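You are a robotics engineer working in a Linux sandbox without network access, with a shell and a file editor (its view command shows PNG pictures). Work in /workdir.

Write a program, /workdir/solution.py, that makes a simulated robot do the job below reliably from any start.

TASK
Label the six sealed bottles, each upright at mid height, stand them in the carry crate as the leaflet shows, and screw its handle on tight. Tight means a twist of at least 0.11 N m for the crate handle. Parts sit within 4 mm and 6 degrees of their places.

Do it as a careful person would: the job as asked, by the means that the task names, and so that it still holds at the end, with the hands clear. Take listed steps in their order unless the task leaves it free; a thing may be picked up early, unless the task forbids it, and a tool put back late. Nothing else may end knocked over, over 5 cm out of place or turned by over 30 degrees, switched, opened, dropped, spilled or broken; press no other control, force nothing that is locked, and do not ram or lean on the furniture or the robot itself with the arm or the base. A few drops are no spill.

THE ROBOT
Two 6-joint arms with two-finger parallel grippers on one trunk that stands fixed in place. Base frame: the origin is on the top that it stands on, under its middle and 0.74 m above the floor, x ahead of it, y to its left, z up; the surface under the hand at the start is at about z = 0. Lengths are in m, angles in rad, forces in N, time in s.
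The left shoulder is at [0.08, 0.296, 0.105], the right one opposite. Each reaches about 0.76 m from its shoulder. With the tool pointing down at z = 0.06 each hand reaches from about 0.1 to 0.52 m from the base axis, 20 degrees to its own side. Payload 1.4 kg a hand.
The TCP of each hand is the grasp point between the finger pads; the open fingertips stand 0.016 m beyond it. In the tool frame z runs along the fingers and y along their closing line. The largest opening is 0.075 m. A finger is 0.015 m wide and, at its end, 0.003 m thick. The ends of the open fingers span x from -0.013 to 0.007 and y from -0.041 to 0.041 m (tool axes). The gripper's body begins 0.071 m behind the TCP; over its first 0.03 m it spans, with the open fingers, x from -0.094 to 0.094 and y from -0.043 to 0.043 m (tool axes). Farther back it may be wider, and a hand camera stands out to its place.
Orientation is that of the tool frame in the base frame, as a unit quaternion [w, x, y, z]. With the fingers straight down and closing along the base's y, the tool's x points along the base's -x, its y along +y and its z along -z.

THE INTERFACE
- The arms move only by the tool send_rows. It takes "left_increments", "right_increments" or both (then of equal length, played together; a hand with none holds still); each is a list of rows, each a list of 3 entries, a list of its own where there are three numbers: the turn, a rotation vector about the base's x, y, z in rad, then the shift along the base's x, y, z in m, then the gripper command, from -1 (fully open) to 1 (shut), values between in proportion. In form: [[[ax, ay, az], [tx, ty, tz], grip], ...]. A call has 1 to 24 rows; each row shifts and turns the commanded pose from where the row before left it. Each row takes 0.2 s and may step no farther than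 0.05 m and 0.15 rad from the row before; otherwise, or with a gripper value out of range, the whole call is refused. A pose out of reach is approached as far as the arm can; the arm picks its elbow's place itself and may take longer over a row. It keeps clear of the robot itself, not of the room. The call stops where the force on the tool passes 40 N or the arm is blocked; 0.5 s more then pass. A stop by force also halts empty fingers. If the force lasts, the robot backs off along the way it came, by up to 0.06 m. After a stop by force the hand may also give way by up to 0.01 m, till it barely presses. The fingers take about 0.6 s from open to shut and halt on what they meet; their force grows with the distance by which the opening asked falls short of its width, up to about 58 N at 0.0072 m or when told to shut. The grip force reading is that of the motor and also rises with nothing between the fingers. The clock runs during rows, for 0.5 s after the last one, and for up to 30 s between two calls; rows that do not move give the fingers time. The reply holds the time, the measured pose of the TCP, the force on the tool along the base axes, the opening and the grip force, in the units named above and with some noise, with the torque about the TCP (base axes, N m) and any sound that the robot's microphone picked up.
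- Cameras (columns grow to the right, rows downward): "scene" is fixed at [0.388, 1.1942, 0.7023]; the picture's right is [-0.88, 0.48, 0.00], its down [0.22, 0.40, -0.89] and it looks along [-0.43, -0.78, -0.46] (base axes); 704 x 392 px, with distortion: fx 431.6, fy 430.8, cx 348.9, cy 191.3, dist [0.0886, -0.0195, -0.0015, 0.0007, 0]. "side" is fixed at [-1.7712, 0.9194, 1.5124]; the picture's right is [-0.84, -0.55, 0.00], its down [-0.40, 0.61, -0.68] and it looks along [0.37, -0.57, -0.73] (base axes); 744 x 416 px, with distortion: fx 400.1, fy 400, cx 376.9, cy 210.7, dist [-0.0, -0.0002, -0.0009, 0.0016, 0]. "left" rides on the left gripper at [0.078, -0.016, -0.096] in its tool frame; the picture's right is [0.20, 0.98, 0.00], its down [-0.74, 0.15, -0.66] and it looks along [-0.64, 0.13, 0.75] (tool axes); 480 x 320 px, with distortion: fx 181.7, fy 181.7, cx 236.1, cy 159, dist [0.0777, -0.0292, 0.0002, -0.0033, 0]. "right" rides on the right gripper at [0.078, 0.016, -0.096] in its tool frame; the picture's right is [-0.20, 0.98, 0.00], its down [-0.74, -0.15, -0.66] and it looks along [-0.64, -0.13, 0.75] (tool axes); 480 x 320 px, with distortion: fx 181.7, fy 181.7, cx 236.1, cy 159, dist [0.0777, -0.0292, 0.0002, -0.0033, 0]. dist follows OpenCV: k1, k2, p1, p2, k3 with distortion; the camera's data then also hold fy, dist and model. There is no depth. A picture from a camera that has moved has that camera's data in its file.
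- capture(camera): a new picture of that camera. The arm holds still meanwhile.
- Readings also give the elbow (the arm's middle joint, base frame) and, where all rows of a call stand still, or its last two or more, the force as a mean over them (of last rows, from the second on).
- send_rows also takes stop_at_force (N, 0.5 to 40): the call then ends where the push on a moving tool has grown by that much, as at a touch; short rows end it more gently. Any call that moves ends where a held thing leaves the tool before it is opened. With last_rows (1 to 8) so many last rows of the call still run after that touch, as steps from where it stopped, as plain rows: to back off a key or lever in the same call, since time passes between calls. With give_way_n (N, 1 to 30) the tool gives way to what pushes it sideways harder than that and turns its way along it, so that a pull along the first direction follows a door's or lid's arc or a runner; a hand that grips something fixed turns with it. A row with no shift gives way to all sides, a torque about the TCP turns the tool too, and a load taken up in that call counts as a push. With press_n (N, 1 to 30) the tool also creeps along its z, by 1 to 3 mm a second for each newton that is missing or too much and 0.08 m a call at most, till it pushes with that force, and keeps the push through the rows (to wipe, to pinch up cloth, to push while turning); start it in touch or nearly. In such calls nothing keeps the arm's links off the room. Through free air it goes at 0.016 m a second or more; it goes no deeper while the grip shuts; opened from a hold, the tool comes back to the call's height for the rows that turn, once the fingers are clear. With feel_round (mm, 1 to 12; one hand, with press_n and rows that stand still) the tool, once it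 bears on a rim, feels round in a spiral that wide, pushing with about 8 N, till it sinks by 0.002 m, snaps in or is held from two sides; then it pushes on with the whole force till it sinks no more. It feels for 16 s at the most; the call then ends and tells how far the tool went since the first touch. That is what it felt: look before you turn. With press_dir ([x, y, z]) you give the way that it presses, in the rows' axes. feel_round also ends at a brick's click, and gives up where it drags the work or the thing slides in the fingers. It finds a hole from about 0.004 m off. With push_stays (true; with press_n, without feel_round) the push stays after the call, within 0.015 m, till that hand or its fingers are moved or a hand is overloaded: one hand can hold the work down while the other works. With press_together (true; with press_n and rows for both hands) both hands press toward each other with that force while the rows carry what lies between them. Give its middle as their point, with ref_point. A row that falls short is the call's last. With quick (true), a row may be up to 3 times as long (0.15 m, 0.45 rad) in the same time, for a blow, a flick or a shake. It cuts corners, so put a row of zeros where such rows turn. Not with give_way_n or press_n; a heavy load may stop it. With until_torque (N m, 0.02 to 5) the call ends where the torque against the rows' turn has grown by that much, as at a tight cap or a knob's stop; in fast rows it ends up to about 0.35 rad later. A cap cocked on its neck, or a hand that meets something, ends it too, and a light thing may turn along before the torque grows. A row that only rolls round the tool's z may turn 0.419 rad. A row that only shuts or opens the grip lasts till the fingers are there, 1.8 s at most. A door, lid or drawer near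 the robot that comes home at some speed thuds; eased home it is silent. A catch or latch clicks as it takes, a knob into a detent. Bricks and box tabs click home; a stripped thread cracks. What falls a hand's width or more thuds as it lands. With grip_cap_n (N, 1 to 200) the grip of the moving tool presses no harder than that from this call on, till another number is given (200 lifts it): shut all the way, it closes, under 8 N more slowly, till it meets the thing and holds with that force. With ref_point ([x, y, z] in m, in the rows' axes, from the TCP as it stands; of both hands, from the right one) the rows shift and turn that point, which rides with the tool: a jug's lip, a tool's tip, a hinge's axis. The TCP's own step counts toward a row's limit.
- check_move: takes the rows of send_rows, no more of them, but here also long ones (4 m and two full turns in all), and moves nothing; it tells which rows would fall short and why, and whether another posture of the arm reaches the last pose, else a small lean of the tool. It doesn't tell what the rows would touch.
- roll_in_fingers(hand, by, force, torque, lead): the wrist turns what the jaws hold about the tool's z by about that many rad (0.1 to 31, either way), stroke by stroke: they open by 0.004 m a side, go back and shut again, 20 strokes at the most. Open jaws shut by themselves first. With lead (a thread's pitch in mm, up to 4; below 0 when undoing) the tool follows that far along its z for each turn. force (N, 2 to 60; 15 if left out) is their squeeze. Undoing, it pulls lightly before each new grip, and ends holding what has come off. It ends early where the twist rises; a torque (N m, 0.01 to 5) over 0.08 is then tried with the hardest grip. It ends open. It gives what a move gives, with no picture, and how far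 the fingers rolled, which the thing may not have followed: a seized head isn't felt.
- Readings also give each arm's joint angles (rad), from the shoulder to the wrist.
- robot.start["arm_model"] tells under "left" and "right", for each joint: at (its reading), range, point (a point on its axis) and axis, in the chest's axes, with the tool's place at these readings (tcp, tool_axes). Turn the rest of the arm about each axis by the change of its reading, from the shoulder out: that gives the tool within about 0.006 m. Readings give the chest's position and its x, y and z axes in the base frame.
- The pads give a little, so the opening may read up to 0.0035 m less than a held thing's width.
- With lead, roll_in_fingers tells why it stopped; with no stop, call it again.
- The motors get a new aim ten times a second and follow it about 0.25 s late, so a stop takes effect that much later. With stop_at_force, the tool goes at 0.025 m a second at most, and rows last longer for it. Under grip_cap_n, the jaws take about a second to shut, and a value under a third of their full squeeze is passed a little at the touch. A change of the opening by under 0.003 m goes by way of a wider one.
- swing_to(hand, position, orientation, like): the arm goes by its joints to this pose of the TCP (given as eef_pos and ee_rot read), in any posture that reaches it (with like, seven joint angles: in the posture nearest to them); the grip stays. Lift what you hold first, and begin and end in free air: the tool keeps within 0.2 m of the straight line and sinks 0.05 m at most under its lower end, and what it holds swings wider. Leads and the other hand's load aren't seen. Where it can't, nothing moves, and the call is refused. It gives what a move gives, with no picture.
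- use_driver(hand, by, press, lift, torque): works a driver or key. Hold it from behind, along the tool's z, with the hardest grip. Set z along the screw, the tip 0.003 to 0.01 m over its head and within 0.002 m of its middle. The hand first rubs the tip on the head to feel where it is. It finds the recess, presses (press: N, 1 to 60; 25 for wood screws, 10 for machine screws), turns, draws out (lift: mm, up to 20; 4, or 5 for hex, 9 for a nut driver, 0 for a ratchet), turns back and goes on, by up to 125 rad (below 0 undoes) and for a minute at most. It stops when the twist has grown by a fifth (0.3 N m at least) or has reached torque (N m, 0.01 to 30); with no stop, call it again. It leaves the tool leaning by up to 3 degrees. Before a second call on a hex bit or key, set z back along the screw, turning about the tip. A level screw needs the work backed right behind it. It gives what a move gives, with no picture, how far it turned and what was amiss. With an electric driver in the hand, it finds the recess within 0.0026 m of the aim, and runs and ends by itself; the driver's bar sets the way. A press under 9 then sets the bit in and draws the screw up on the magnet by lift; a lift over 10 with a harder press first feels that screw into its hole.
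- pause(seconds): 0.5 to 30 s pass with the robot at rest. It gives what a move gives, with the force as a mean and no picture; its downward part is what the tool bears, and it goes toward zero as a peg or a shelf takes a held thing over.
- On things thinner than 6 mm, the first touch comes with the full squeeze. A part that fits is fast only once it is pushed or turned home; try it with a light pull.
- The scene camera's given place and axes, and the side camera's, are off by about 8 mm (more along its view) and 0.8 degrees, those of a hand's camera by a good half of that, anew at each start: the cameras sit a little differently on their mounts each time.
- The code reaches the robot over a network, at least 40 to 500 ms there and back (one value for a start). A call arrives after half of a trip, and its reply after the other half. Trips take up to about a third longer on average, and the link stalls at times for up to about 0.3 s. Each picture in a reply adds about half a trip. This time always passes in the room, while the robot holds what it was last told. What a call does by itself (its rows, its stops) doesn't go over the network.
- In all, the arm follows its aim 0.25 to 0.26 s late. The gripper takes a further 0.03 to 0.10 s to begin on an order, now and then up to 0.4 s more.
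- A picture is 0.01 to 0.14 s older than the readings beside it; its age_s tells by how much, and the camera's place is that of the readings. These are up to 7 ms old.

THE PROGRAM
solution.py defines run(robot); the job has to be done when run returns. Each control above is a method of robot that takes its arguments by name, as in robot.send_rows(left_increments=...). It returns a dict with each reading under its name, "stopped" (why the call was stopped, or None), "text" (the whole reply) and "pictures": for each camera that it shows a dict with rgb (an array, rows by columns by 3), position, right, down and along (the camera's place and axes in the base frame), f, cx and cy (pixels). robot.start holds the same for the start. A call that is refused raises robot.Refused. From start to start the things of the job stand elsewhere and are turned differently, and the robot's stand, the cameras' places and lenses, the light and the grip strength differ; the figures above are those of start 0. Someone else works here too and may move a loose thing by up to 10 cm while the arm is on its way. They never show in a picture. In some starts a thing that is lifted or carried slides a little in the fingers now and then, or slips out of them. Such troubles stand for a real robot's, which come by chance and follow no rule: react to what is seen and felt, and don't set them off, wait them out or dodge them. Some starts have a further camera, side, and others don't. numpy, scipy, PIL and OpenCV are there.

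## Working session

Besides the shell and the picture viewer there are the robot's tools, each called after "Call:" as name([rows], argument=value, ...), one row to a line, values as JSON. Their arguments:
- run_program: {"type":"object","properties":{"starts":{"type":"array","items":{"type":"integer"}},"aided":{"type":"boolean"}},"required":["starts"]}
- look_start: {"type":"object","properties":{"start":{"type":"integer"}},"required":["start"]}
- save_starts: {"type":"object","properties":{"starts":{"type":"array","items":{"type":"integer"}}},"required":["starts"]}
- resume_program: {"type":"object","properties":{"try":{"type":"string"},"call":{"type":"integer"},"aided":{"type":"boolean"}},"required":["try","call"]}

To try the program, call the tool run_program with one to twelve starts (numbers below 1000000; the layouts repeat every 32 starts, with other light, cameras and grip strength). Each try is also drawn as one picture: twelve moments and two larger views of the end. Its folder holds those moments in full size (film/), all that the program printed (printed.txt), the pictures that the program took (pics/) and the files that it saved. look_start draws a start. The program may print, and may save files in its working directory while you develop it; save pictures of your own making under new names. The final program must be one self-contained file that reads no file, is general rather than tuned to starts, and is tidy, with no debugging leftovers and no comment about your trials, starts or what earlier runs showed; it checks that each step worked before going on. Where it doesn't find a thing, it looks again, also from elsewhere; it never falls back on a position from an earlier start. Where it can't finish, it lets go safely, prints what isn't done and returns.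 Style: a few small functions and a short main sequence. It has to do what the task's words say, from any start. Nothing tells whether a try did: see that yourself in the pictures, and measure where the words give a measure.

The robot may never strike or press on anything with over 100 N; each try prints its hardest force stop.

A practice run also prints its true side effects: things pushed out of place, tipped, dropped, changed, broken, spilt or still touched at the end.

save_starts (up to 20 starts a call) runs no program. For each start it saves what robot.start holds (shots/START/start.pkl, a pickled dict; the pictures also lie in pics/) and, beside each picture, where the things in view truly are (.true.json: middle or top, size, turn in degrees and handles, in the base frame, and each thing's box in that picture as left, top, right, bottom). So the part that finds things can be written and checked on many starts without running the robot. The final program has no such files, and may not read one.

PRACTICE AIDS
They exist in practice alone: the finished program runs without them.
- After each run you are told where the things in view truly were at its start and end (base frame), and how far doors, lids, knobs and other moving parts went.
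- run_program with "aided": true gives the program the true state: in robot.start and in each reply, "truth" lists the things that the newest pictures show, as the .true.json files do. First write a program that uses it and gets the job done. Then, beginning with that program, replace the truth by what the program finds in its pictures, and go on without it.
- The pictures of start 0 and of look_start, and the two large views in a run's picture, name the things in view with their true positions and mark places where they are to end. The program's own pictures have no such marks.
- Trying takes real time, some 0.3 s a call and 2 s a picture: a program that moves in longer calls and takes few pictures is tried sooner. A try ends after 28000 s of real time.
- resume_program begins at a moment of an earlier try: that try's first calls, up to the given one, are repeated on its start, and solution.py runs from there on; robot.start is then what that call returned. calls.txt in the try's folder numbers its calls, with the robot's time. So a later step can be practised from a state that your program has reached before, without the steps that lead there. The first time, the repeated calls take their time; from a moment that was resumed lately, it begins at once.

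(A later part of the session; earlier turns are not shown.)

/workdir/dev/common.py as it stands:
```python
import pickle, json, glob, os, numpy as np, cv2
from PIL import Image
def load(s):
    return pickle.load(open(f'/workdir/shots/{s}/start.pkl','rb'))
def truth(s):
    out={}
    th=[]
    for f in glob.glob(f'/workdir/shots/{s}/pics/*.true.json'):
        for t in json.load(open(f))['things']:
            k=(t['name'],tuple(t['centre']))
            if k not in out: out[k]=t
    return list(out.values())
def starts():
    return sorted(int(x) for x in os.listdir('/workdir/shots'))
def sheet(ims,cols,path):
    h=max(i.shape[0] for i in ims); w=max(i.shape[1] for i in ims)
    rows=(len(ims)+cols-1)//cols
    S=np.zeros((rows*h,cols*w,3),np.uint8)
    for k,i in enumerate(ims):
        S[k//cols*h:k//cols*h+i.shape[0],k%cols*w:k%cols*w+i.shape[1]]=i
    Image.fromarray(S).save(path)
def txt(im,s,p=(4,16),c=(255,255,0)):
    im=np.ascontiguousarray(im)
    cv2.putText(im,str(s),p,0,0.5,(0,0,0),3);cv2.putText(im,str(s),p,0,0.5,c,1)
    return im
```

View /workdir/runs/004_start0/film.png

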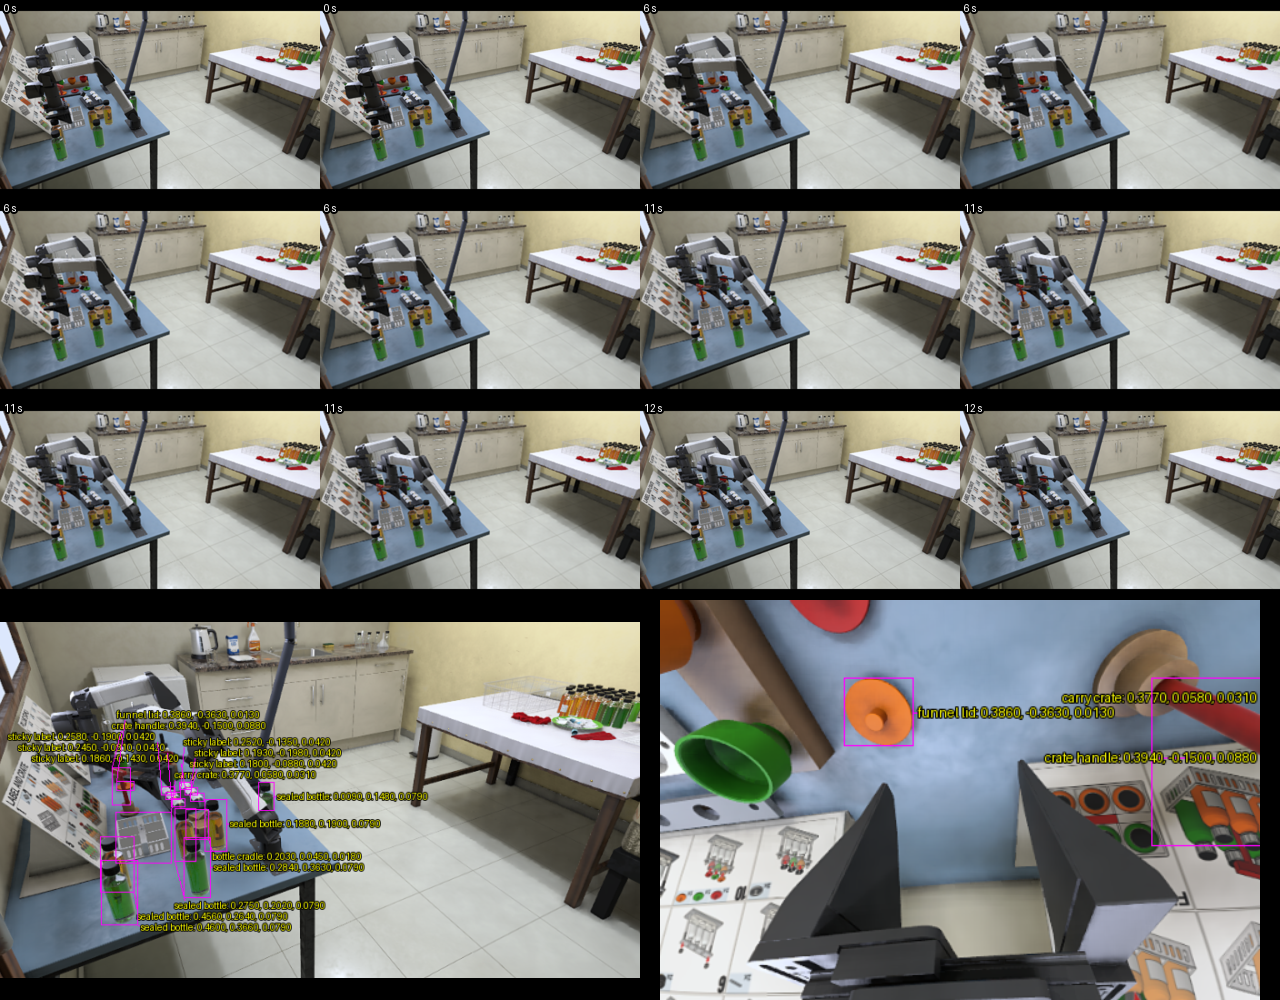

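```bash
cd /workdir/dev; cat > kin0.py <<'E'
from common import *
from scipy.spatial.transform import Rotation as Rot
np.set_printoptions(precision=4,suppress=True,linewidth=150)
def zero(m):
    at=np.array(m['at']);P=np.array(m['point']);A=np.array(m['axis'])
    R=np.eye(3);t=np.zeros(3);Ps=[];As=[]
    for i in range(7):
        if i==2: continue
        p=R@P[i]+t;a=R@A[i];a/=np.linalg.norm(a)
        Ps.append(p);As.append(a)
        r=Rot.from_rotvec(-at[i]*a).as_matrix()
        R=r@R;t=r@(t-p)+p
    return np.array(Ps),np.array(As),R@np.array(m['tcp'])+t,R@np.array(m['tool_axes']).T,R@np.array(m['tool_axes'])
for s in [0,1,9]:
  for h in ['left','right']:
    print(s,h)
    for x in zero(load(s)['arm_model'][h]): print(x)
E
python3 kin0.py | head -130
```

```text
0 left
[[ 0.06    0.3    -0.0409]
 [ 0.08    0.3     0.    ]
 [ 0.08    0.2999  0.264 ]
 [ 0.0199  0.2999  0.509 ]
 [-0.0196  0.2999  0.583 ]
 [ 0.0199  0.2647  0.5831]]
[[ 0.      0.     -1.    ]
 [-0.      1.      0.    ]
 [-0.      1.      0.    ]
 [-0.      1.      0.    ]
 [-1.     -0.     -0.0001]
 [ 0.0001  1.     -0.    ]]
[0.064  0.1337 0.5831]
[[ 1.     -0.0002 -0.0001]
 [-0.0001  0.     -1.    ]
 [ 0.0002  1.      0.    ]]
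[[ 1.     -0.0002 -0.0021]
 [-0.0021  0.     -1.    ]
 [ 0.0002  1.      0.    ]]
0 right
[[ 0.06   -0.3    -0.0409]
 [ 0.08   -0.3     0.    ]
 [ 0.08   -0.3     0.264 ]
 [ 0.02   -0.3     0.509 ]
 [-0.0195 -0.3     0.583 ]
 [ 0.02   -0.2647  0.583 ]]
[[ 0.      0.      1.    ]
 [ 0.      1.      0.    ]
 [ 0.      1.     -0.    ]
 [ 0.      1.     -0.    ]
 [ 1.     -0.     -0.0001]
 [ 0.      1.      0.0001]]
[ 0.064  -0.1337  0.5831]
[[ 1.     -0.0001  0.    ]
 [ 0.      0.      1.    ]
 [ 0.     -1.      0.0001]]
[[ 0.9991  0.0002 -0.0421]
 [ 0.0422  0.      0.9991]
 [ 0.0002 -1.     -0.    ]]
1 left
[[ 0.06    0.3    -0.0409]
 [ 0.08    0.3     0.    ]
 [ 0.08    0.3     0.2641]
 [ 0.02    0.3     0.509 ]
 [-0.0195  0.3     0.5831]
 [ 0.02    0.2648  0.583 ]]
[[ 0.      0.     -1.    ]
 [ 0.      1.      0.    ]
 [ 0.      1.      0.    ]
 [ 0.      1.     -0.    ]
 [-1.      0.      0.0001]
 [ 0.      1.      0.0001]]
[0.064  0.1338 0.5831]
[[ 1.      0.0001 -0.    ]
 [-0.0001 -0.     -1.    ]
 [-0.0001  1.     -0.0001]]
[[ 0.9999  0.0002 -0.0139]
 [-0.014  -0.0001 -0.9999]
 [-0.0001  1.     -0.0001]]
1 right
[[ 0.06   -0.3    -0.0409]
 [ 0.08   -0.3     0.    ]
 [ 0.08   -0.2999  0.264 ]
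 [ 0.02   -0.3     0.509 ]
 [-0.0196 -0.3     0.583 ]
 [ 0.0199 -0.2647  0.5829]]
[[ 0.      0.      1.    ]
 [-0.      1.      0.    ]
 [-0.      1.     -0.    ]
 [-0.      1.     -0.    ]
 [ 1.      0.     -0.    ]
 [-0.      1.      0.0001]]
[ 0.0639 -0.1338  0.583 ]
[[ 1.      0.     -0.    ]
 [ 0.0001  0.0001  1.    ]
 [ 0.     -1.      0.0001]]
[[ 0.9997  0.0001 -0.0254]
 [ 0.0255  0.0001  0.9997]
 [ 0.0001 -1.     -0.    ]]
9 left
[[ 0.06    0.3    -0.0409]
 [ 0.08    0.3     0.    ]
 [ 0.08    0.3     0.264 ]
 [ 0.02    0.3     0.509 ]
 [-0.0195  0.3     0.5831]
 [ 0.02    0.2648  0.5831]]
[[ 0.      0.     -1.    ]
 [-0.0001  1.      0.    ]
 [-0.0001  1.      0.    ]
 [-0.0001  1.     -0.    ]
 [-1.     -0.0001  0.    ]
 [-0.0001  1.     -0.    ]]
[0.064  0.1337 0.5831]
[[ 1.      0.0001  0.0001]
 [ 0.0002  0.     -1.    ]
 [-0.0001  1.      0.    ]]
[[ 0.9993  0.     -0.0366]
 [-0.0365 -0.0001 -0.9993]
 [-0.      1.     -0.0001]]
9 right
[[ 0.06   -0.3    -0.0409]
 [ 0.08   -0.3     0.    ]
 [ 0.08   -0.3     0.2641]
 [ 0.02   -0.2999  0.5091]
 [-0.0195 -0.2999  0.5831]
 [ 0.0201 -0.2646  0.5831]]
[[ 0.      0.      1.    ]
 [ 0.0001  1.      0.    ]
 [ 0.0001  1.     -0.    ]
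 [ 0.0001  1.      0.    ]
 [ 1.     -0.0001  0.    ]
 [ 0.0001  1.      0.0001]]
[ 0.0641 -0.1337  0.5832]
[[ 1.     -0.      0.0001]
 [-0.0001  0.0001  1.    ]
 [ 0.0001 -1.      0.0001]]
[[ 0.9987  0.0004 -0.0507]
 [ 0.0507  0.0001  0.9987]
 [ 0.0003 -1.      0.    ]]
```

```bash
cd /workdir/dev; cat > kin.py <<'E'
import numpy as np
from scipy.spatial.transform import Rotation as Rot
np.set_printoptions(precision=4,suppress=True,linewidth=170)
LO=np.array([-2.583,-1.536,0.035,-1.536,0.035,-2.059]);HI=np.array([3.019,2.059,3.054,1.536,3.107,2.059])
def rx(a): c,s=np.cos(a),np.sin(a);return np.array([[1,0,0],[0,c,-s],[0,s,c]])
def ry(a): c,s=np.cos(a),np.sin(a);return np.array([[c,0,s],[0,1,0],[-s,0,c]])
def rz(a): c,s=np.cos(a),np.sin(a);return np.array([[c,-s,0],[s,c,0],[0,0,1]])
SG={'left':1,'right':-1}
def R0(h): s=SG[h];return np.array([[1,0,0],[0,0,-s],[0,s,0.]])
def fk(h,q,pts=False):
    s=SG[h]
    R=rz(-s*q[0]);p=np.array([.06,.3*s,.105])+R@[.02,0,0];P=[p]
    R=R@ry(q[1]);p=p+R@[0,0,.264];P.append(p)
    R=R@ry(q[2]);p=p+R@[-.06,0,.245];P.append(p)
    R=R@ry(q[3]);p=p+R@[0,0,.074];P.append(p)
    R=R@rx(-s*q[4])@ry(q[5])@R0(h);p=p+R@[.044,0,.1663]
    return (p,R,P) if pts else (p,R)
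def ik(h,p,R):
    s=SG[h]
    W=np.asarray(p)-R@[.044,0,.1663]-[.06,.3*s,.105]
    az=np.arctan2(W[1],W[0])
    M=rz(-az)@R@R0(h).T
    q5=np.arccos(np.clip(M[1,1],-1,1))
    a=np.arctan2(-s*M[0,1],-s*M[2,1])
    q6=np.arctan2(-s*M[1,0],s*M[1,2])
    x=np.hypot(W[0],W[1])-.02-.074*np.sin(a);z=W[2]-.074*np.cos(a)
    L1,L2=.264,np.hypot(.06,.245)
    c=(x*x+z*z-L1*L1-L2*L2)/(2*L1*L2)
    if abs(c)>1: return None
    e=np.arccos(c)
    q2=np.arctan2(x,z)-np.arctan2(L2*np.sin(e),L1+L2*c)
    q3=e+np.arctan2(.06,.245)
    q4=(a-q2-q3+np.pi)%(2*np.pi)-np.pi
    return np.array([-s*az,q2,q3,q4,q5,q6])
def margin(h,p,R):
    q=ik(h,p,R)
    return -9 if q is None else min(np.min(q-LO),np.min(HI-q),q[2]-.35)
DOWN=np.diag([-1.,1,-1])
def ori(yaw=0,pitch=0,roll=0):
    return rz(np.radians(yaw))@ry(-np.radians(pitch))@DOWN@rz(np.radians(roll))
if __name__=='__main__':
    from common import *
    for s in [0,1,9]:
        st=load(s)
        for h in SG:
            q=np.delete(st[h+'_joint angles'],2);p,R=fk(h,q)
            print(p,st[h+'_eef_pos'],q,ik(h,p,R))
    print('max z for pitch (rows) vs radius from the arm base (cols)')
    rs=np.arange(.1,.72,.05);print('   ',rs)
    for pit in [-30,-20,-10,0,10,20,30,45,60,75,90]:
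        o=[]
        for r in rs:
            zs=[z for z in np.arange(0,.5,.005) if margin('left',[.06+r,.3,z],ori(0,pit))>0.03]
            o.append('%.2f-%.2f'%(min(zs),max(zs)) if zs else '    -    ')
        print('%3d'%pit,' '.join(o))
E
python3 kin.py
```

```text
[0.3891 0.2209 0.1279] [0.3888, 0.2207, 0.1278] [0.206 0.429 1.29  1.421 1.564 0.206] [0.206 0.429 1.29  1.421 1.564 0.206]
[ 0.3985 -0.2945  0.1208] [0.3984, -0.295, 0.1209] [0.009 0.454 1.286 1.422 1.559 0.012] [0.009 0.454 1.286 1.422 1.559 0.012]
[0.1628 0.5409 0.1278] [0.163, 0.5407, 0.1282] [-1.018  0.035  1.78   1.323  1.581 -1.012] [-1.018  0.035  1.78   1.323  1.581 -1.012]
[ 0.3973 -0.2949  0.1243] [0.3971, -0.2952, 0.1247] [0.009 0.442 1.288 1.424 1.562 0.014] [0.009 0.442 1.288 1.424 1.562 0.014]
[0.2062 0.6175 0.1046] [0.2064, 0.6175, 0.1044] [-1.025  0.394  1.436  1.325  1.585 -1.019] [-1.025  0.394  1.436  1.325  1.585 -1.019]
[ 0.3978 -0.2946  0.1203] [0.3979, -0.2947, 0.1207] [0.009 0.457 1.285 1.426 1.559 0.01 ] [0.009 0.457 1.285 1.426 1.559 0.01 ]
max z for pitch (rows) vs radius from the arm base (cols)
    [0.1  0.15 0.2  0.25 0.3  0.35 0.4  0.45 0.5  0.55 0.6  0.65 0.7 ]
-30 0.00-0.10 0.00-0.09 0.00-0.07 0.00-0.04 0.00-0.00     -         -         -         -         -         -         -         -    
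-20 0.00-0.11 0.00-0.11 0.00-0.10 0.00-0.09 0.00-0.06 0.00-0.01     -         -         -         -         -         -         -    
-10 0.00-0.12 0.00-0.14 0.00-0.14 0.00-0.13 0.00-0.11 0.00-0.08 0.00-0.03     -         -         -         -         -         -    
  0 0.00-0.14 0.00-0.16 0.00-0.17 0.00-0.17 0.00-0.16 0.00-0.14 0.00-0.10 0.00-0.04     -         -         -         -         -    
 10 0.00-0.16 0.00-0.18 0.00-0.21 0.00-0.21 0.00-0.21 0.00-0.19 0.00-0.17 0.00-0.12 0.00-0.04     -         -         -         -    
 20 0.00-0.18 0.00-0.22 0.00-0.24 0.00-0.25 0.00-0.25 0.00-0.24 0.00-0.23 0.00-0.19 0.00-0.13 0.00-0.03     -         -         -    
 30 0.00-0.21 0.00-0.26 0.00-0.28 0.00-0.29 0.00-0.30 0.00-0.29 0.00-0.28 0.00-0.25 0.00-0.20 0.00-0.12 0.00-0.01     -         -    
 45 0.07-0.28 0.00-0.33 0.00-0.35 0.00-0.36 0.00-0.37 0.00-0.37 0.00-0.35 0.00-0.33 0.00-0.29 0.00-0.24 0.00-0.17 0.00-0.06     -    
 60     -     0.11-0.41 0.04-0.43 0.03-0.44 0.00-0.45 0.00-0.44 0.00-0.42 0.00-0.40 0.00-0.36 0.00-0.33 0.00-0.28 0.00-0.21 0.00-0.09
 75     -     0.21-0.49 0.14-0.49 0.10-0.49 0.07-0.49 0.00-0.49 0.00-0.49 0.00-0.47 0.00-0.45 0.00-0.41 0.00-0.36 0.00-0.31 0.00-0.23
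 90     -         -     0.23-0.49 0.15-0.49 0.14-0.49 0.09-0.49 0.08-0.49 0.06-0.49 0.03-0.49 0.00-0.48 0.00-0.45 0.00-0.40 0.00-0.33
```

```bash
cd /workdir; cat > dev/lib.py <<'E'
from kin import *
import time
def quat2R(q):
    w,x,y,z=q
    return Rot.from_quat([x,y,z,w]).as_matrix()
class Bot:
    def __init__(s,robot):
        s.robot=robot;s.r=dict(robot.start);s.g={'left':-1,'right':-1}
    def pose(s,h): return np.array(s.r[h+'_eef_pos']),quat2R(s.r[h+'_ee_rot'])
    def q(s,h): return np.delete(s.r[h+'_joint angles'],2)
    def upd(s,r,h):
        s.r.update(r)
        extra=[l for l in r['text'].split('\n') if not l.startswith(('left_','right_','chest','clock','left joints','right joints'))]
        p,R=s.pose(h)
        print('  t%.1f'%r['clock'],p,'F',r[h+'_ft_force'],'M',r[h+'_moment'],'gap',r[h+'_finger_gap'],r[h+'_gripper_force'],r['stopped'],extra)
    def path(s,h,poses,g=None,**kw):
        if g is not None: s.g[h]=g
        p0,R0=s.pose(h);rows=[]
        for p,R in poses:
            rows.append([Rot.from_matrix(R@R0.T).as_rotvec().tolist(),(np.array(p)-p0).tolist(),s.g[h]]);p0,R0=np.array(p),R
        for k in range(0,len(rows),24):
            r=s.robot.send_rows(**{h+'_increments':rows[k:k+24]},**kw);s.upd(r,h)
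            if r['stopped']: break
        return r
    def go(s,h,p,R,g=None,step=.04,**kw):
        p0,R0=s.pose(h)
        d=np.array(p)-p0; rv=Rot.from_matrix(R@R0.T).as_rotvec()
        n=int(max(np.linalg.norm(d)/step,np.linalg.norm(rv)/0.13))+1
        P=[(p0+d*k/n,Rot.from_rotvec(rv*k/n).as_matrix()@R0) for k in range(1,n+1)]
        m=min(margin(h,*x) for x in P)
        print('go',h,np.array(p),'margin %.2f'%m)
        r=s.path(h,P,g,**kw)
        pp,RR=s.pose(h);print('     err',(pp-p)*1000,np.degrees(Rot.from_matrix(RR@R.T).as_rotvec()))
        return r
    def goj(s,h,p,R,g=None,**kw):
        q0=s.q(h);q1=ik(h,p,R);print('goj',h,np.array(p),'margin %.2f'%margin(h,p,R))
        for n in range(1,100):
            P=[fk(h,q0+(q1-q0)*k/n) for k in range(n+1)]
            if all(np.linalg.norm(a[0]-b[0])<.045 and Rot.from_matrix(a[1]@b[1].T).magnitude()<.14 for a,b in zip(P,P[1:])): break
        r=s.path(h,P[1:],g,**kw)
        pp,RR=s.pose(h);print('     err',(pp-p)*1000,np.degrees(Rot.from_matrix(RR@R.T).as_rotvec()))
        return r
    def cap(s,h):
        r=s.robot.capture(camera=h);s.truth=r.get('truth');return r['pictures'][h]
E
cat > solution.py <<'E'
import sys; sys.path.insert(0,'/workdir/dev')
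from lib import *
def run(robot):
    b=Bot(robot);L='left'
    b.go(L,[.37,.2,.14],ori(0,0))
    b.goj(L,[.38,.14,.27],ori(-20,30));b.cap(L)
    b.goj(L,[.48,.1,.27],ori(-10,35));b.cap(L)
    b.goj(L,[.53,.12,.21],ori(0,30));b.cap(L)
    b.goj(L,[.53,.02,.21],ori(0,40));b.cap(L)
    b.goj(L,[.50,.12,.13],ori(0,15));b.cap(L)
    b.goj(L,[.42,.08,.17],ori(0,10));b.cap(L)
    b.goj(L,[.33,.07,.12],ori(-30,0));b.cap(L)
    b.goj(L,[.22,.06,.15],ori(-60,0));b.cap(L)
    b.goj(L,[.21,.03,.09],ori(-60,0));b.cap(L)
    b.goj(L,[.22,-.09,.1],ori(-65,5));b.cap(L)
    b.goj(L,[.24,-.12,.07],ori(-10,0));b.cap(L)
    b.goj(L,[.28,-.05,.17],ori(-30,20));b.cap(L)
    b.cap('scene')
E
```

```text
(no output)
```

Call:
run_program(starts=[0], aided=true)

```text
start 0: the program crashed; ended at 3 s after 3 calls; force stops 0; side effects: none; picture: runs/005_start0/film.png
truly, at the start (base frame, m): carry crate middle [0.377, 0.058, 0.031], turned -92.0 degrees; sealed bottle middle [0.188, 0.19, 0.079], turned -57.0 degrees; sticky label middle [0.18, -0.088, 0.042], turned -173.0 degrees; sealed bottle middle [0.275, 0.202, 0.079], turned 50.0 degrees; sticky label middle [0.186, -0.143, 0.042], turned -173.0 degrees; sealed bottle middle [0.456, 0.264, 0.079], turned 102.0 degrees; sticky label middle [0.193, -0.198, 0.042], turned -173.0 degrees; sealed bottle middle [0.009, 0.148, 0.079], turned 95.0 degrees; sticky label middle [0.245, -0.081, 0.042], turned -173.0 degrees; sealed bottle middle [0.284, 0.363, 0.079], turned 7.0 degrees; sticky label middle [0.252, -0.135, 0.042], turned -173.0 degrees; sealed bottle middle [0.46, 0.366, 0.079], turned 98.0 degrees; crate handle middle [0.394, -0.15, 0.088], turned -59.0 degrees; funnel lid middle [0.386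, -0.363, 0.013], turned -90.0 degrees; funnel lid middle [0.298, -0.363, 0.013], turned -90.0 degrees; filling funnel middle [0.386, -0.453, 0.041], turned -90.0 degrees
truly, at the end (base frame, m): carry crate middle [0.377, 0.058, 0.031], turned -92.0 degrees; sealed bottle middle [0.188, 0.19, 0.079], turned -57.0 degrees; sticky label middle [0.18, -0.088, 0.042], turned -173.0 degrees; sealed bottle middle [0.275, 0.202, 0.079], turned 50.0 degrees; sticky label middle [0.186, -0.143, 0.042], turned -173.0 degrees; sealed bottle middle [0.456, 0.264, 0.079], turned 102.0 degrees; sticky label middle [0.193, -0.198, 0.042], turned -173.0 degrees; sealed bottle middle [0.009, 0.148, 0.079], turned 95.0 degrees; sticky label middle [0.245, -0.081, 0.042], turned -173.0 degrees; sealed bottle middle [0.284, 0.363, 0.079], turned 7.0 degrees; sticky label middle [0.252, -0.135, 0.042], turned -173.0 degrees; sealed bottle middle [0.46, 0.366, 0.079], turned 98.0 degrees; sticky label middle [0.258, -0.19, 0.042], turned -173.0 degrees; crate handle middle [0.394, -0.15, 0.088], turned -59.0 degrees; funnel lid middle [0.386, -0.363, 0.013], turned -90.0 degrees; funnel lid middle [0.298, -0.363, 0.013], turned -90.0 degrees
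go left [0.37 0.2  0.14] margin 0.09
  t0.9 [0.3742 0.1981 0.1361] F [4.6, -0.8, 1.6] M [-0.05, -0.06, -0.09] gap 0.0751 0.0 None []
     err [ 4.2 -1.9 -3.9] [-0.3438 -0.2292 -0.1146]
goj left [0.38 0.14 0.27] margin 0.16
  t2.9 [0.3771 0.1402 0.2699] F [3.1, -2.8, 3.2] M [0.02, 0.06, 0.01] gap 0.0751 0.0 None []
     err [-2.9  0.2 -0.1] [0.3022 1.2833 0.5885]
goj left [0.48 0.1  0.27] margin -9.00
Traceback (most recent call last):
  File "solution.py", line 7, in run
    b.goj(L,[.48,.1,.27],ori(-10,35));b.cap(L)
    ~~~~~^^^^^^^^^^^^^^^^^^^^^^^^^^^^
  File "/workdir/dev/lib.py", line 38, in goj
    P=[fk(h,q0+(q1-q0)*k/n) for k in range(n+1)]
                ~~^~~
TypeError: unsupported operand type(s) for -: 'NoneType' and 'float'
```

```bash
cd /workdir; cat >> dev/kin.py <<'E'
def az(h,p): return np.degrees(np.arctan2(p[1]-.3*SG[h],p[0]-.06))
def rad(h,p,pitch=0,roll=0,dyaw=0): return np.array(p,float),ori(az(h,p)+dyaw,pitch,roll)
E
cat > solution.py <<'E'
import sys; sys.path.insert(0,'/workdir/dev')
from lib import *
L='left'
V=[rad(L,[.38,.14,.27],30),rad(L,[.46,.1,.25],38,-20),rad(L,[.5,.12,.21],38,-20),rad(L,[.5,.02,.21],48,-30),
   rad(L,[.48,.12,.12],20,-25),rad(L,[.41,.08,.14],15,-25),rad(L,[.33,.07,.12]),rad(L,[.22,.06,.15]),rad(L,[.21,.03,.09]),
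   rad(L,[.21,-.08,.09],5),rad(L,[.23,-.11,.07],10,-50),rad(L,[.28,-.05,.17],20,-30)]
def run(robot):
    b=Bot(robot)
    b.go(L,[.37,.2,.14],ori(0,0))
    for v in V:
        b.goj(L,*v);b.cap(L)
    b.cap('scene')
if __name__=='__main__':
    for v in V: print(margin(L,*v),ik(L,*v))
E
python3 solution.py
```

```text
0.16644931673490637 [0.4636 0.1611 1.0873 1.3696 1.5708 0.    ]
0.41721445532611634 [0.4238 0.3284 1.0315 1.1188 1.5463 0.3177]
0.564948920889202 [0.3512 0.3869 1.1208 0.9711 1.548  0.3198]
0.8403784260745302 [0.5148 0.3965 1.2124 0.6956 1.5322 0.4888]
0.4261564843673544 [0.3624 0.57   1.1129 1.1098 1.5563 0.3964]
0.29507663807013307 [0.5157 0.4789 1.1603 1.2409 1.559  0.3924]
0.10933525662436283 [ 0.7056  0.5045  1.2104  1.4267  1.5708 -0.    ]
0.09157090818829561 [ 0.9828  0.2364  1.4607  1.4444  1.5708 -0.    ]
0.307289652677079 [1.0637 0.3156 1.5973 1.2287 1.5708 0.    ]
0.2208095829832124 [1.1948 0.6503 1.0888 1.3152 1.5708 0.    ]
0.3957462508006384 [1.1018 0.6467 1.1806 1.1403 1.5576 0.7978]
0.31086416849295384 [0.9536 0.4002 1.1677 1.2251 1.5516 0.471 ]
```

Call:
run_program(starts=[0], aided=true)

```text
start 0: the program ran to its end; ended at 23 s after 26 calls; force stops 0; side effects: none; picture: runs/006_start0/film.png
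truly, at the start (base frame, m): carry crate middle [0.377, 0.058, 0.031], turned -92.0 degrees; sealed bottle middle [0.188, 0.19, 0.079], turned -57.0 degrees; sticky label middle [0.18, -0.088, 0.042], turned -173.0 degrees; sealed bottle middle [0.275, 0.202, 0.079], turned 50.0 degrees; sticky label middle [0.186, -0.143, 0.042], turned -173.0 degrees; sealed bottle middle [0.456, 0.264, 0.079], turned 102.0 degrees; sticky label middle [0.193, -0.198, 0.042], turned -173.0 degrees; sealed bottle middle [0.009, 0.148, 0.079], turned 95.0 degrees; sticky label middle [0.245, -0.081, 0.042], turned -173.0 degrees; sealed bottle middle [0.284, 0.363, 0.079], turned 7.0 degrees; sticky label middle [0.252, -0.135, 0.042], turned -173.0 degrees; sealed bottle middle [0.46, 0.366, 0.079], turned 98.0 degrees; crate handle middle [0.394, -0.15, 0.088], turned -59.0 degrees; funnel lid middle [0.386, -0.363, 0.013], turned -90.0 degrees; funnel lid middle [0.298, -0.363, 0.013], turned -90.0 degrees; filling funnel middle [0.386, -0.453, 0.041], turned -90.0 degrees
truly, at the end (base frame, m): carry crate middle [0.377, 0.058, 0.031], turned -92.0 degrees; sealed bottle middle [0.188, 0.19, 0.079], turned -57.0 degrees; sticky label middle [0.18, -0.088, 0.042], turned -173.0 degrees; sealed bottle middle [0.275, 0.202, 0.079], turned 50.0 degrees; sticky label middle [0.186, -0.143, 0.042], turned -173.0 degrees; sealed bottle middle [0.456, 0.264, 0.079], turned 102.0 degrees; sticky label middle [0.193, -0.198, 0.042], turned -173.0 degrees; sealed bottle middle [0.009, 0.148, 0.079], turned 95.0 degrees; sticky label middle [0.245, -0.081, 0.042], turned -173.0 degrees; sealed bottle middle [0.284, 0.363, 0.079], turned 7.0 degrees; sticky label middle [0.252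, -0.135, 0.042], turned -173.0 degrees; sealed bottle middle [0.46, 0.366, 0.079], turned 98.0 degrees; sticky label middle [0.258, -0.19, 0.042], turned -173.0 degrees; crate handle middle [0.394, -0.15, 0.088], turned -59.0 degrees; funnel lid middle [0.386, -0.363, 0.013], turned -90.0 degrees; funnel lid middle [0.298, -0.363, 0.013], turned -90.0 degrees
go left [0.37 0.2  0.14] margin 0.09
  t0.9 [0.3742 0.1981 0.1361] F [4.6, -0.8, 1.6] M [-0.05, -0.06, -0.09] gap 0.0751 0.0 None []
     err [ 4.2 -1.9 -3.9] [-0.3438 -0.2292 -0.1146]
goj left [0.38 0.14 0.27] margin 0.17
  t2.6 [0.3756 0.1418 0.2672] F [2.5, -2.1, 2.0] M [0.03, 0.06, -0.03] gap 0.0751 0.0 None []
     err [-4.4  1.8 -2.8] [0.8087 1.9107 0.6946]
goj left [0.46 0.1  0.25] margin 0.42
  t4.3 [0.4552 0.1015 0.2563] F [-5.1, 1.4, -4.3] M [0.07, 0.0, 0.01] gap 0.0751 0.0 None []
     err [-4.8  1.5  6.3] [ 0.8401 -1.5357 -0.3551]
goj left [0.5  0.12 0.21] margin 0.56
  t5.8 [0.5016 0.1202 0.2167] F [-2.9, 0.5, -0.1] M [0.06, 0.04, 0.04] gap 0.0751 0.0 None []
     err [1.6 0.2 6.7] [-0.3362 -1.1949  0.3504]
goj left [0.5  0.02 0.21] margin 0.84
  t7.5 [0.5021 0.0222 0.2121] F [-3.3, 2.4, -2.4] M [0.04, -0.02, 0.05] gap 0.0751 0.1 None []
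     err [2.1 2.2 2.1] [-0.1271 -0.0758  0.308 ]
goj left [0.48 0.12 0.12] margin 0.43
  t9.4 [0.4796 0.1134 0.1178] F [1.4, 0.0, -0.6] M [0.01, 0.03, 0.04] gap 0.0751 0.0 None []
     err [-0.4 -6.6 -2.2] [-1.2718  0.2557 -0.1622]
goj left [0.41 0.08 0.14] margin 0.30
  t11.0 [0.413  0.0767 0.1304] F [2.4, -1.0, -0.8] M [-0.09, -0.02, -0.02] gap 0.0751 0.0 None []
     err [ 3.  -3.3 -9.6] [0.2953 0.6405 0.204 ]
goj left [0.33 0.07 0.12] margin 0.11
  t13.1 [0.3305 0.0742 0.1201] F [0.7, 1.4, -0.1] M [-0.11, -0.04, 0.03] gap 0.0751 0.0 None []
     err [0.5 4.2 0.1] [ 0.2831 -0.2264  0.2934]
goj left [0.22 0.06 0.15] margin 0.09
  t14.8 [0.2198 0.0582 0.1492] F [2.7, -2.6, 1.0] M [-0.04, -0.05, -0.02] gap 0.0751 0.2 None []
     err [-0.2 -1.8 -0.8] [-0.1622 -0.3031 -0.408 ]
goj left [0.21 0.03 0.09] margin 0.31
  t16.2 [0.2078 0.0341 0.0991] F [-0.1, -0.5, 1.5] M [0.06, 0.02, -0.04] gap 0.0751 0.1 None []
     err [-2.2  4.1  9.1] [-0.2731 -0.2382  0.0201]
goj left [ 0.21 -0.08  0.09] margin 0.22
  t17.9 [ 0.2121 -0.0788  0.0874] F [-2.3, 6.4, -2.0] M [-0.04, -0.01, 0.0] gap 0.0751 0.1 None []
     err [ 2.1  1.2 -2.6] [-0.2341 -0.2411  0.1626]
goj left [ 0.23 -0.11  0.07] margin 0.40
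  t20.4 [ 0.229  -0.1109  0.0747] F [1.2, -1.7, 1.9] M [0.07, 0.05, -0.04] gap 0.0751 0.1 None []
     err [-1.  -0.9  4.7] [-0.0943  0.1866 -1.1419]
goj left [ 0.28 -0.05  0.17] margin 0.31
  t22.1 [ 0.2839 -0.0533  0.1602] F [1.7, -4.7, 2.7] M [-0.01, -0.02, 0.02] gap 0.0751 0.1 None []
     err [ 3.9 -3.3 -9.8] [0.2552 0.287  0.8288]
```

```bash
ls /workdir/runs
```

```text
002_start1
004_start0
005_start0
006_start0
```

```bash
cd /workdir/dev; cat > view.py <<'E'
import sys
from common import *
# usage: view.py run glob cols scale rot180
run,pat,cols,sc=sys.argv[1],sys.argv[2],int(sys.argv[3]),float(sys.argv[4])
rot=len(sys.argv)>5 and sys.argv[5]=='r'
d=glob.glob(f'/workdir/runs/{run}_*')[0]
fs=[]
for p in pat.split(','): fs+=sorted(glob.glob(f'{d}/{p}.png'))
ims=[]
for f in fs:
    im=np.array(Image.open(f).convert('RGB'))
    if rot: im=im[::-1,::-1]
    im=cv2.resize(im,None,fx=sc,fy=sc,interpolation=cv2.INTER_CUBIC if sc>1 else cv2.INTER_AREA)
    ims.append(txt(im,os.path.basename(f)[:-4]))
sheet(ims,cols,'/workdir/tmp/v.png');print(len(ims))
E
ls ../runs/006*/pics/*.png | xargs -n1 basename | tr '\n' ' '; python3 view.py 006 'pics/0*_left' 3 1 r
```

```text
000_left.png 000_right.png 000_scene.png 000_side.png 003_left.png 005_left.png 008_left.png 010_left.png 012_left.png 015_left.png 017_left.png 019_left.png 022_left.png 024_left.png 026_left.png 029_left.png 030_scene.png 13
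```

View /workdir/tmp/v.png

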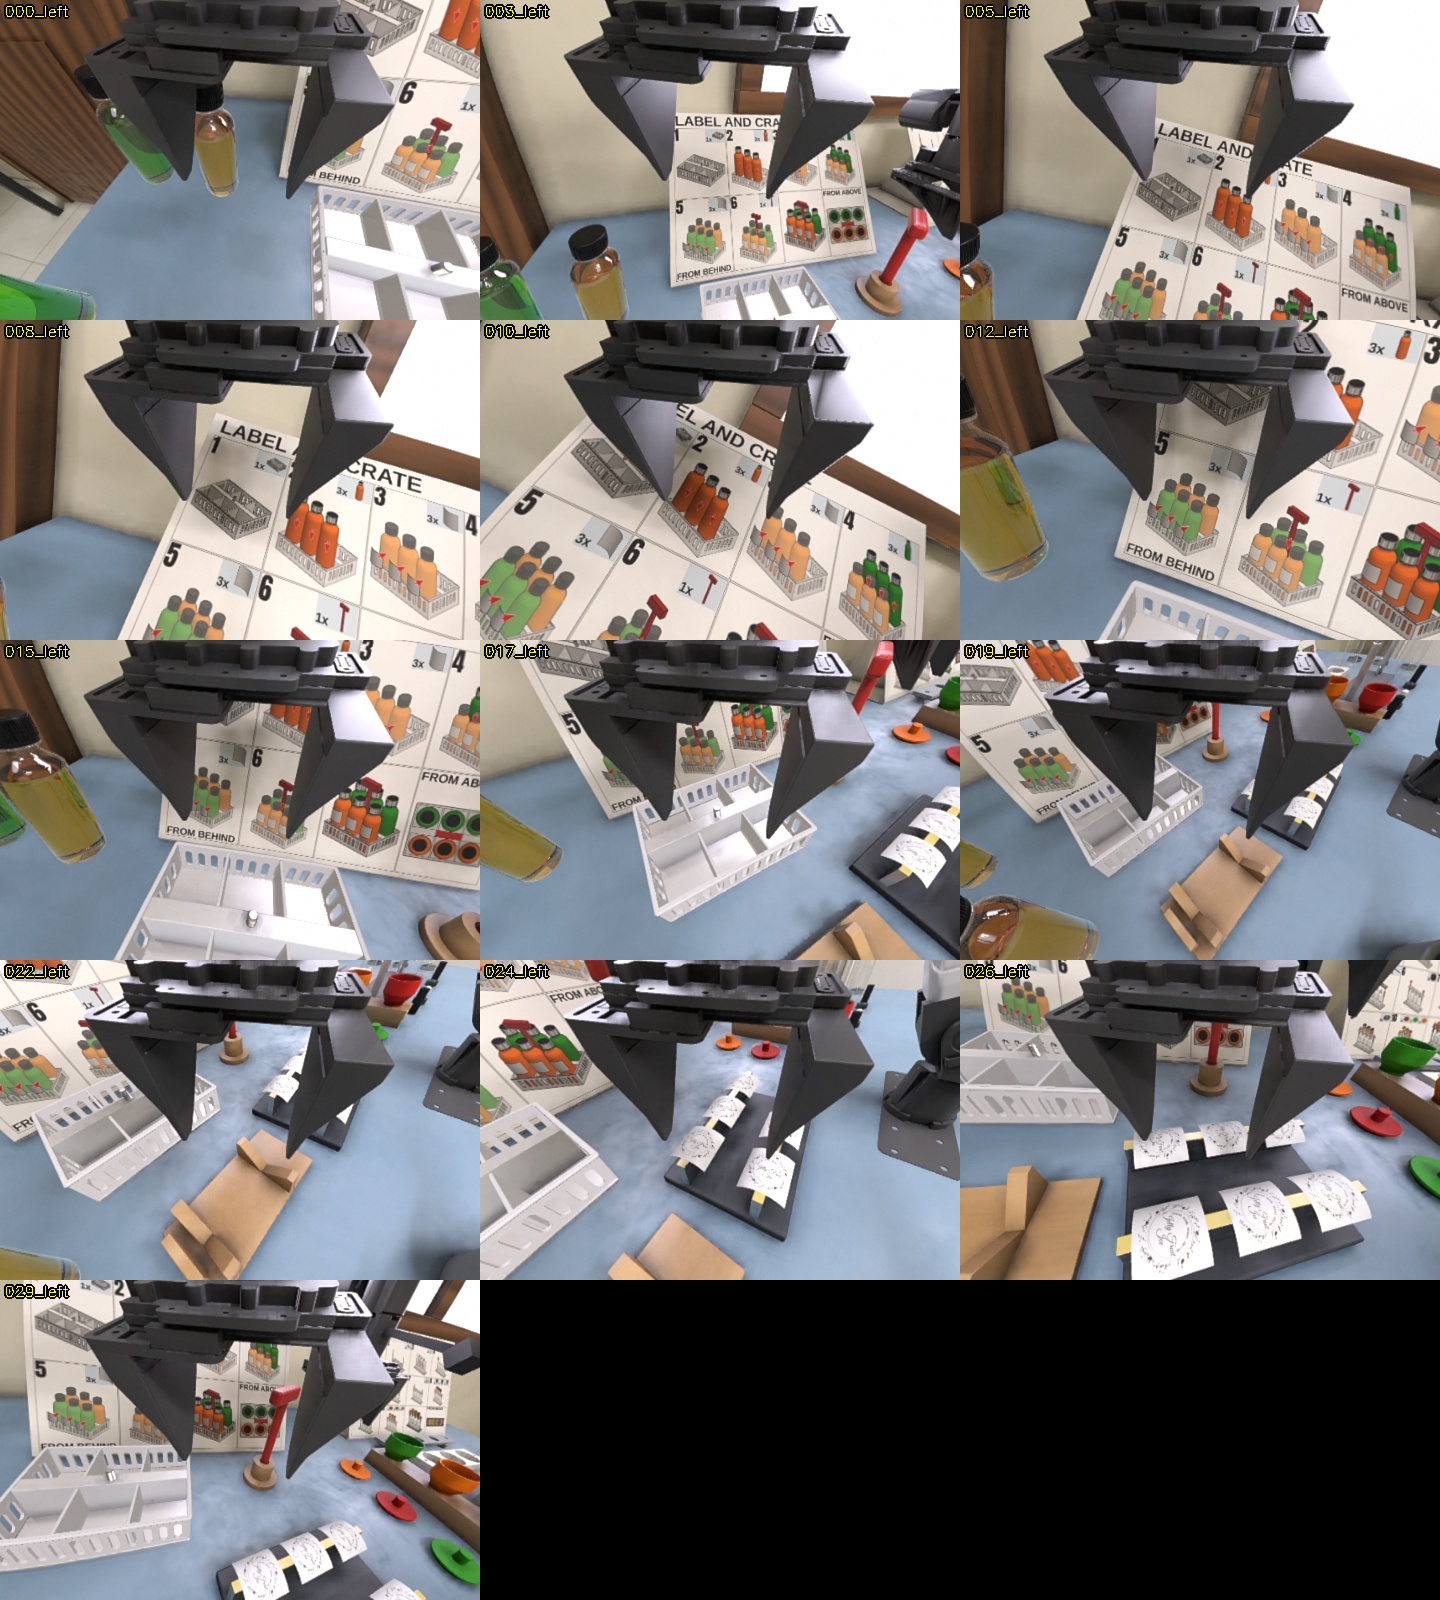

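```bash
cd /workdir/dev; python3 - <<'E'
from common import *
d='/workdir/runs/006_start0/pics/'
def c(n,x0,y0,x1,y1,s):
    im=np.array(Image.open(d+n+'_left.png').convert('RGB'))[::-1,::-1][y0:y1,x0:x1]
    return cv2.resize(im,None,fx=s,fy=s,interpolation=cv2.INTER_CUBIC)
sheet([c('008',180,100,480,320,2.6),c('010',180,100,480,320,2.6),c('012',140,90,480,320,2.3),c('015',150,30,480,260,2.3)],2,'../tmp/v.png')
sheet([c('026',110,130,420,320,4.5)],1,'../tmp/v2.png')
E
```

```text
(no output)
```

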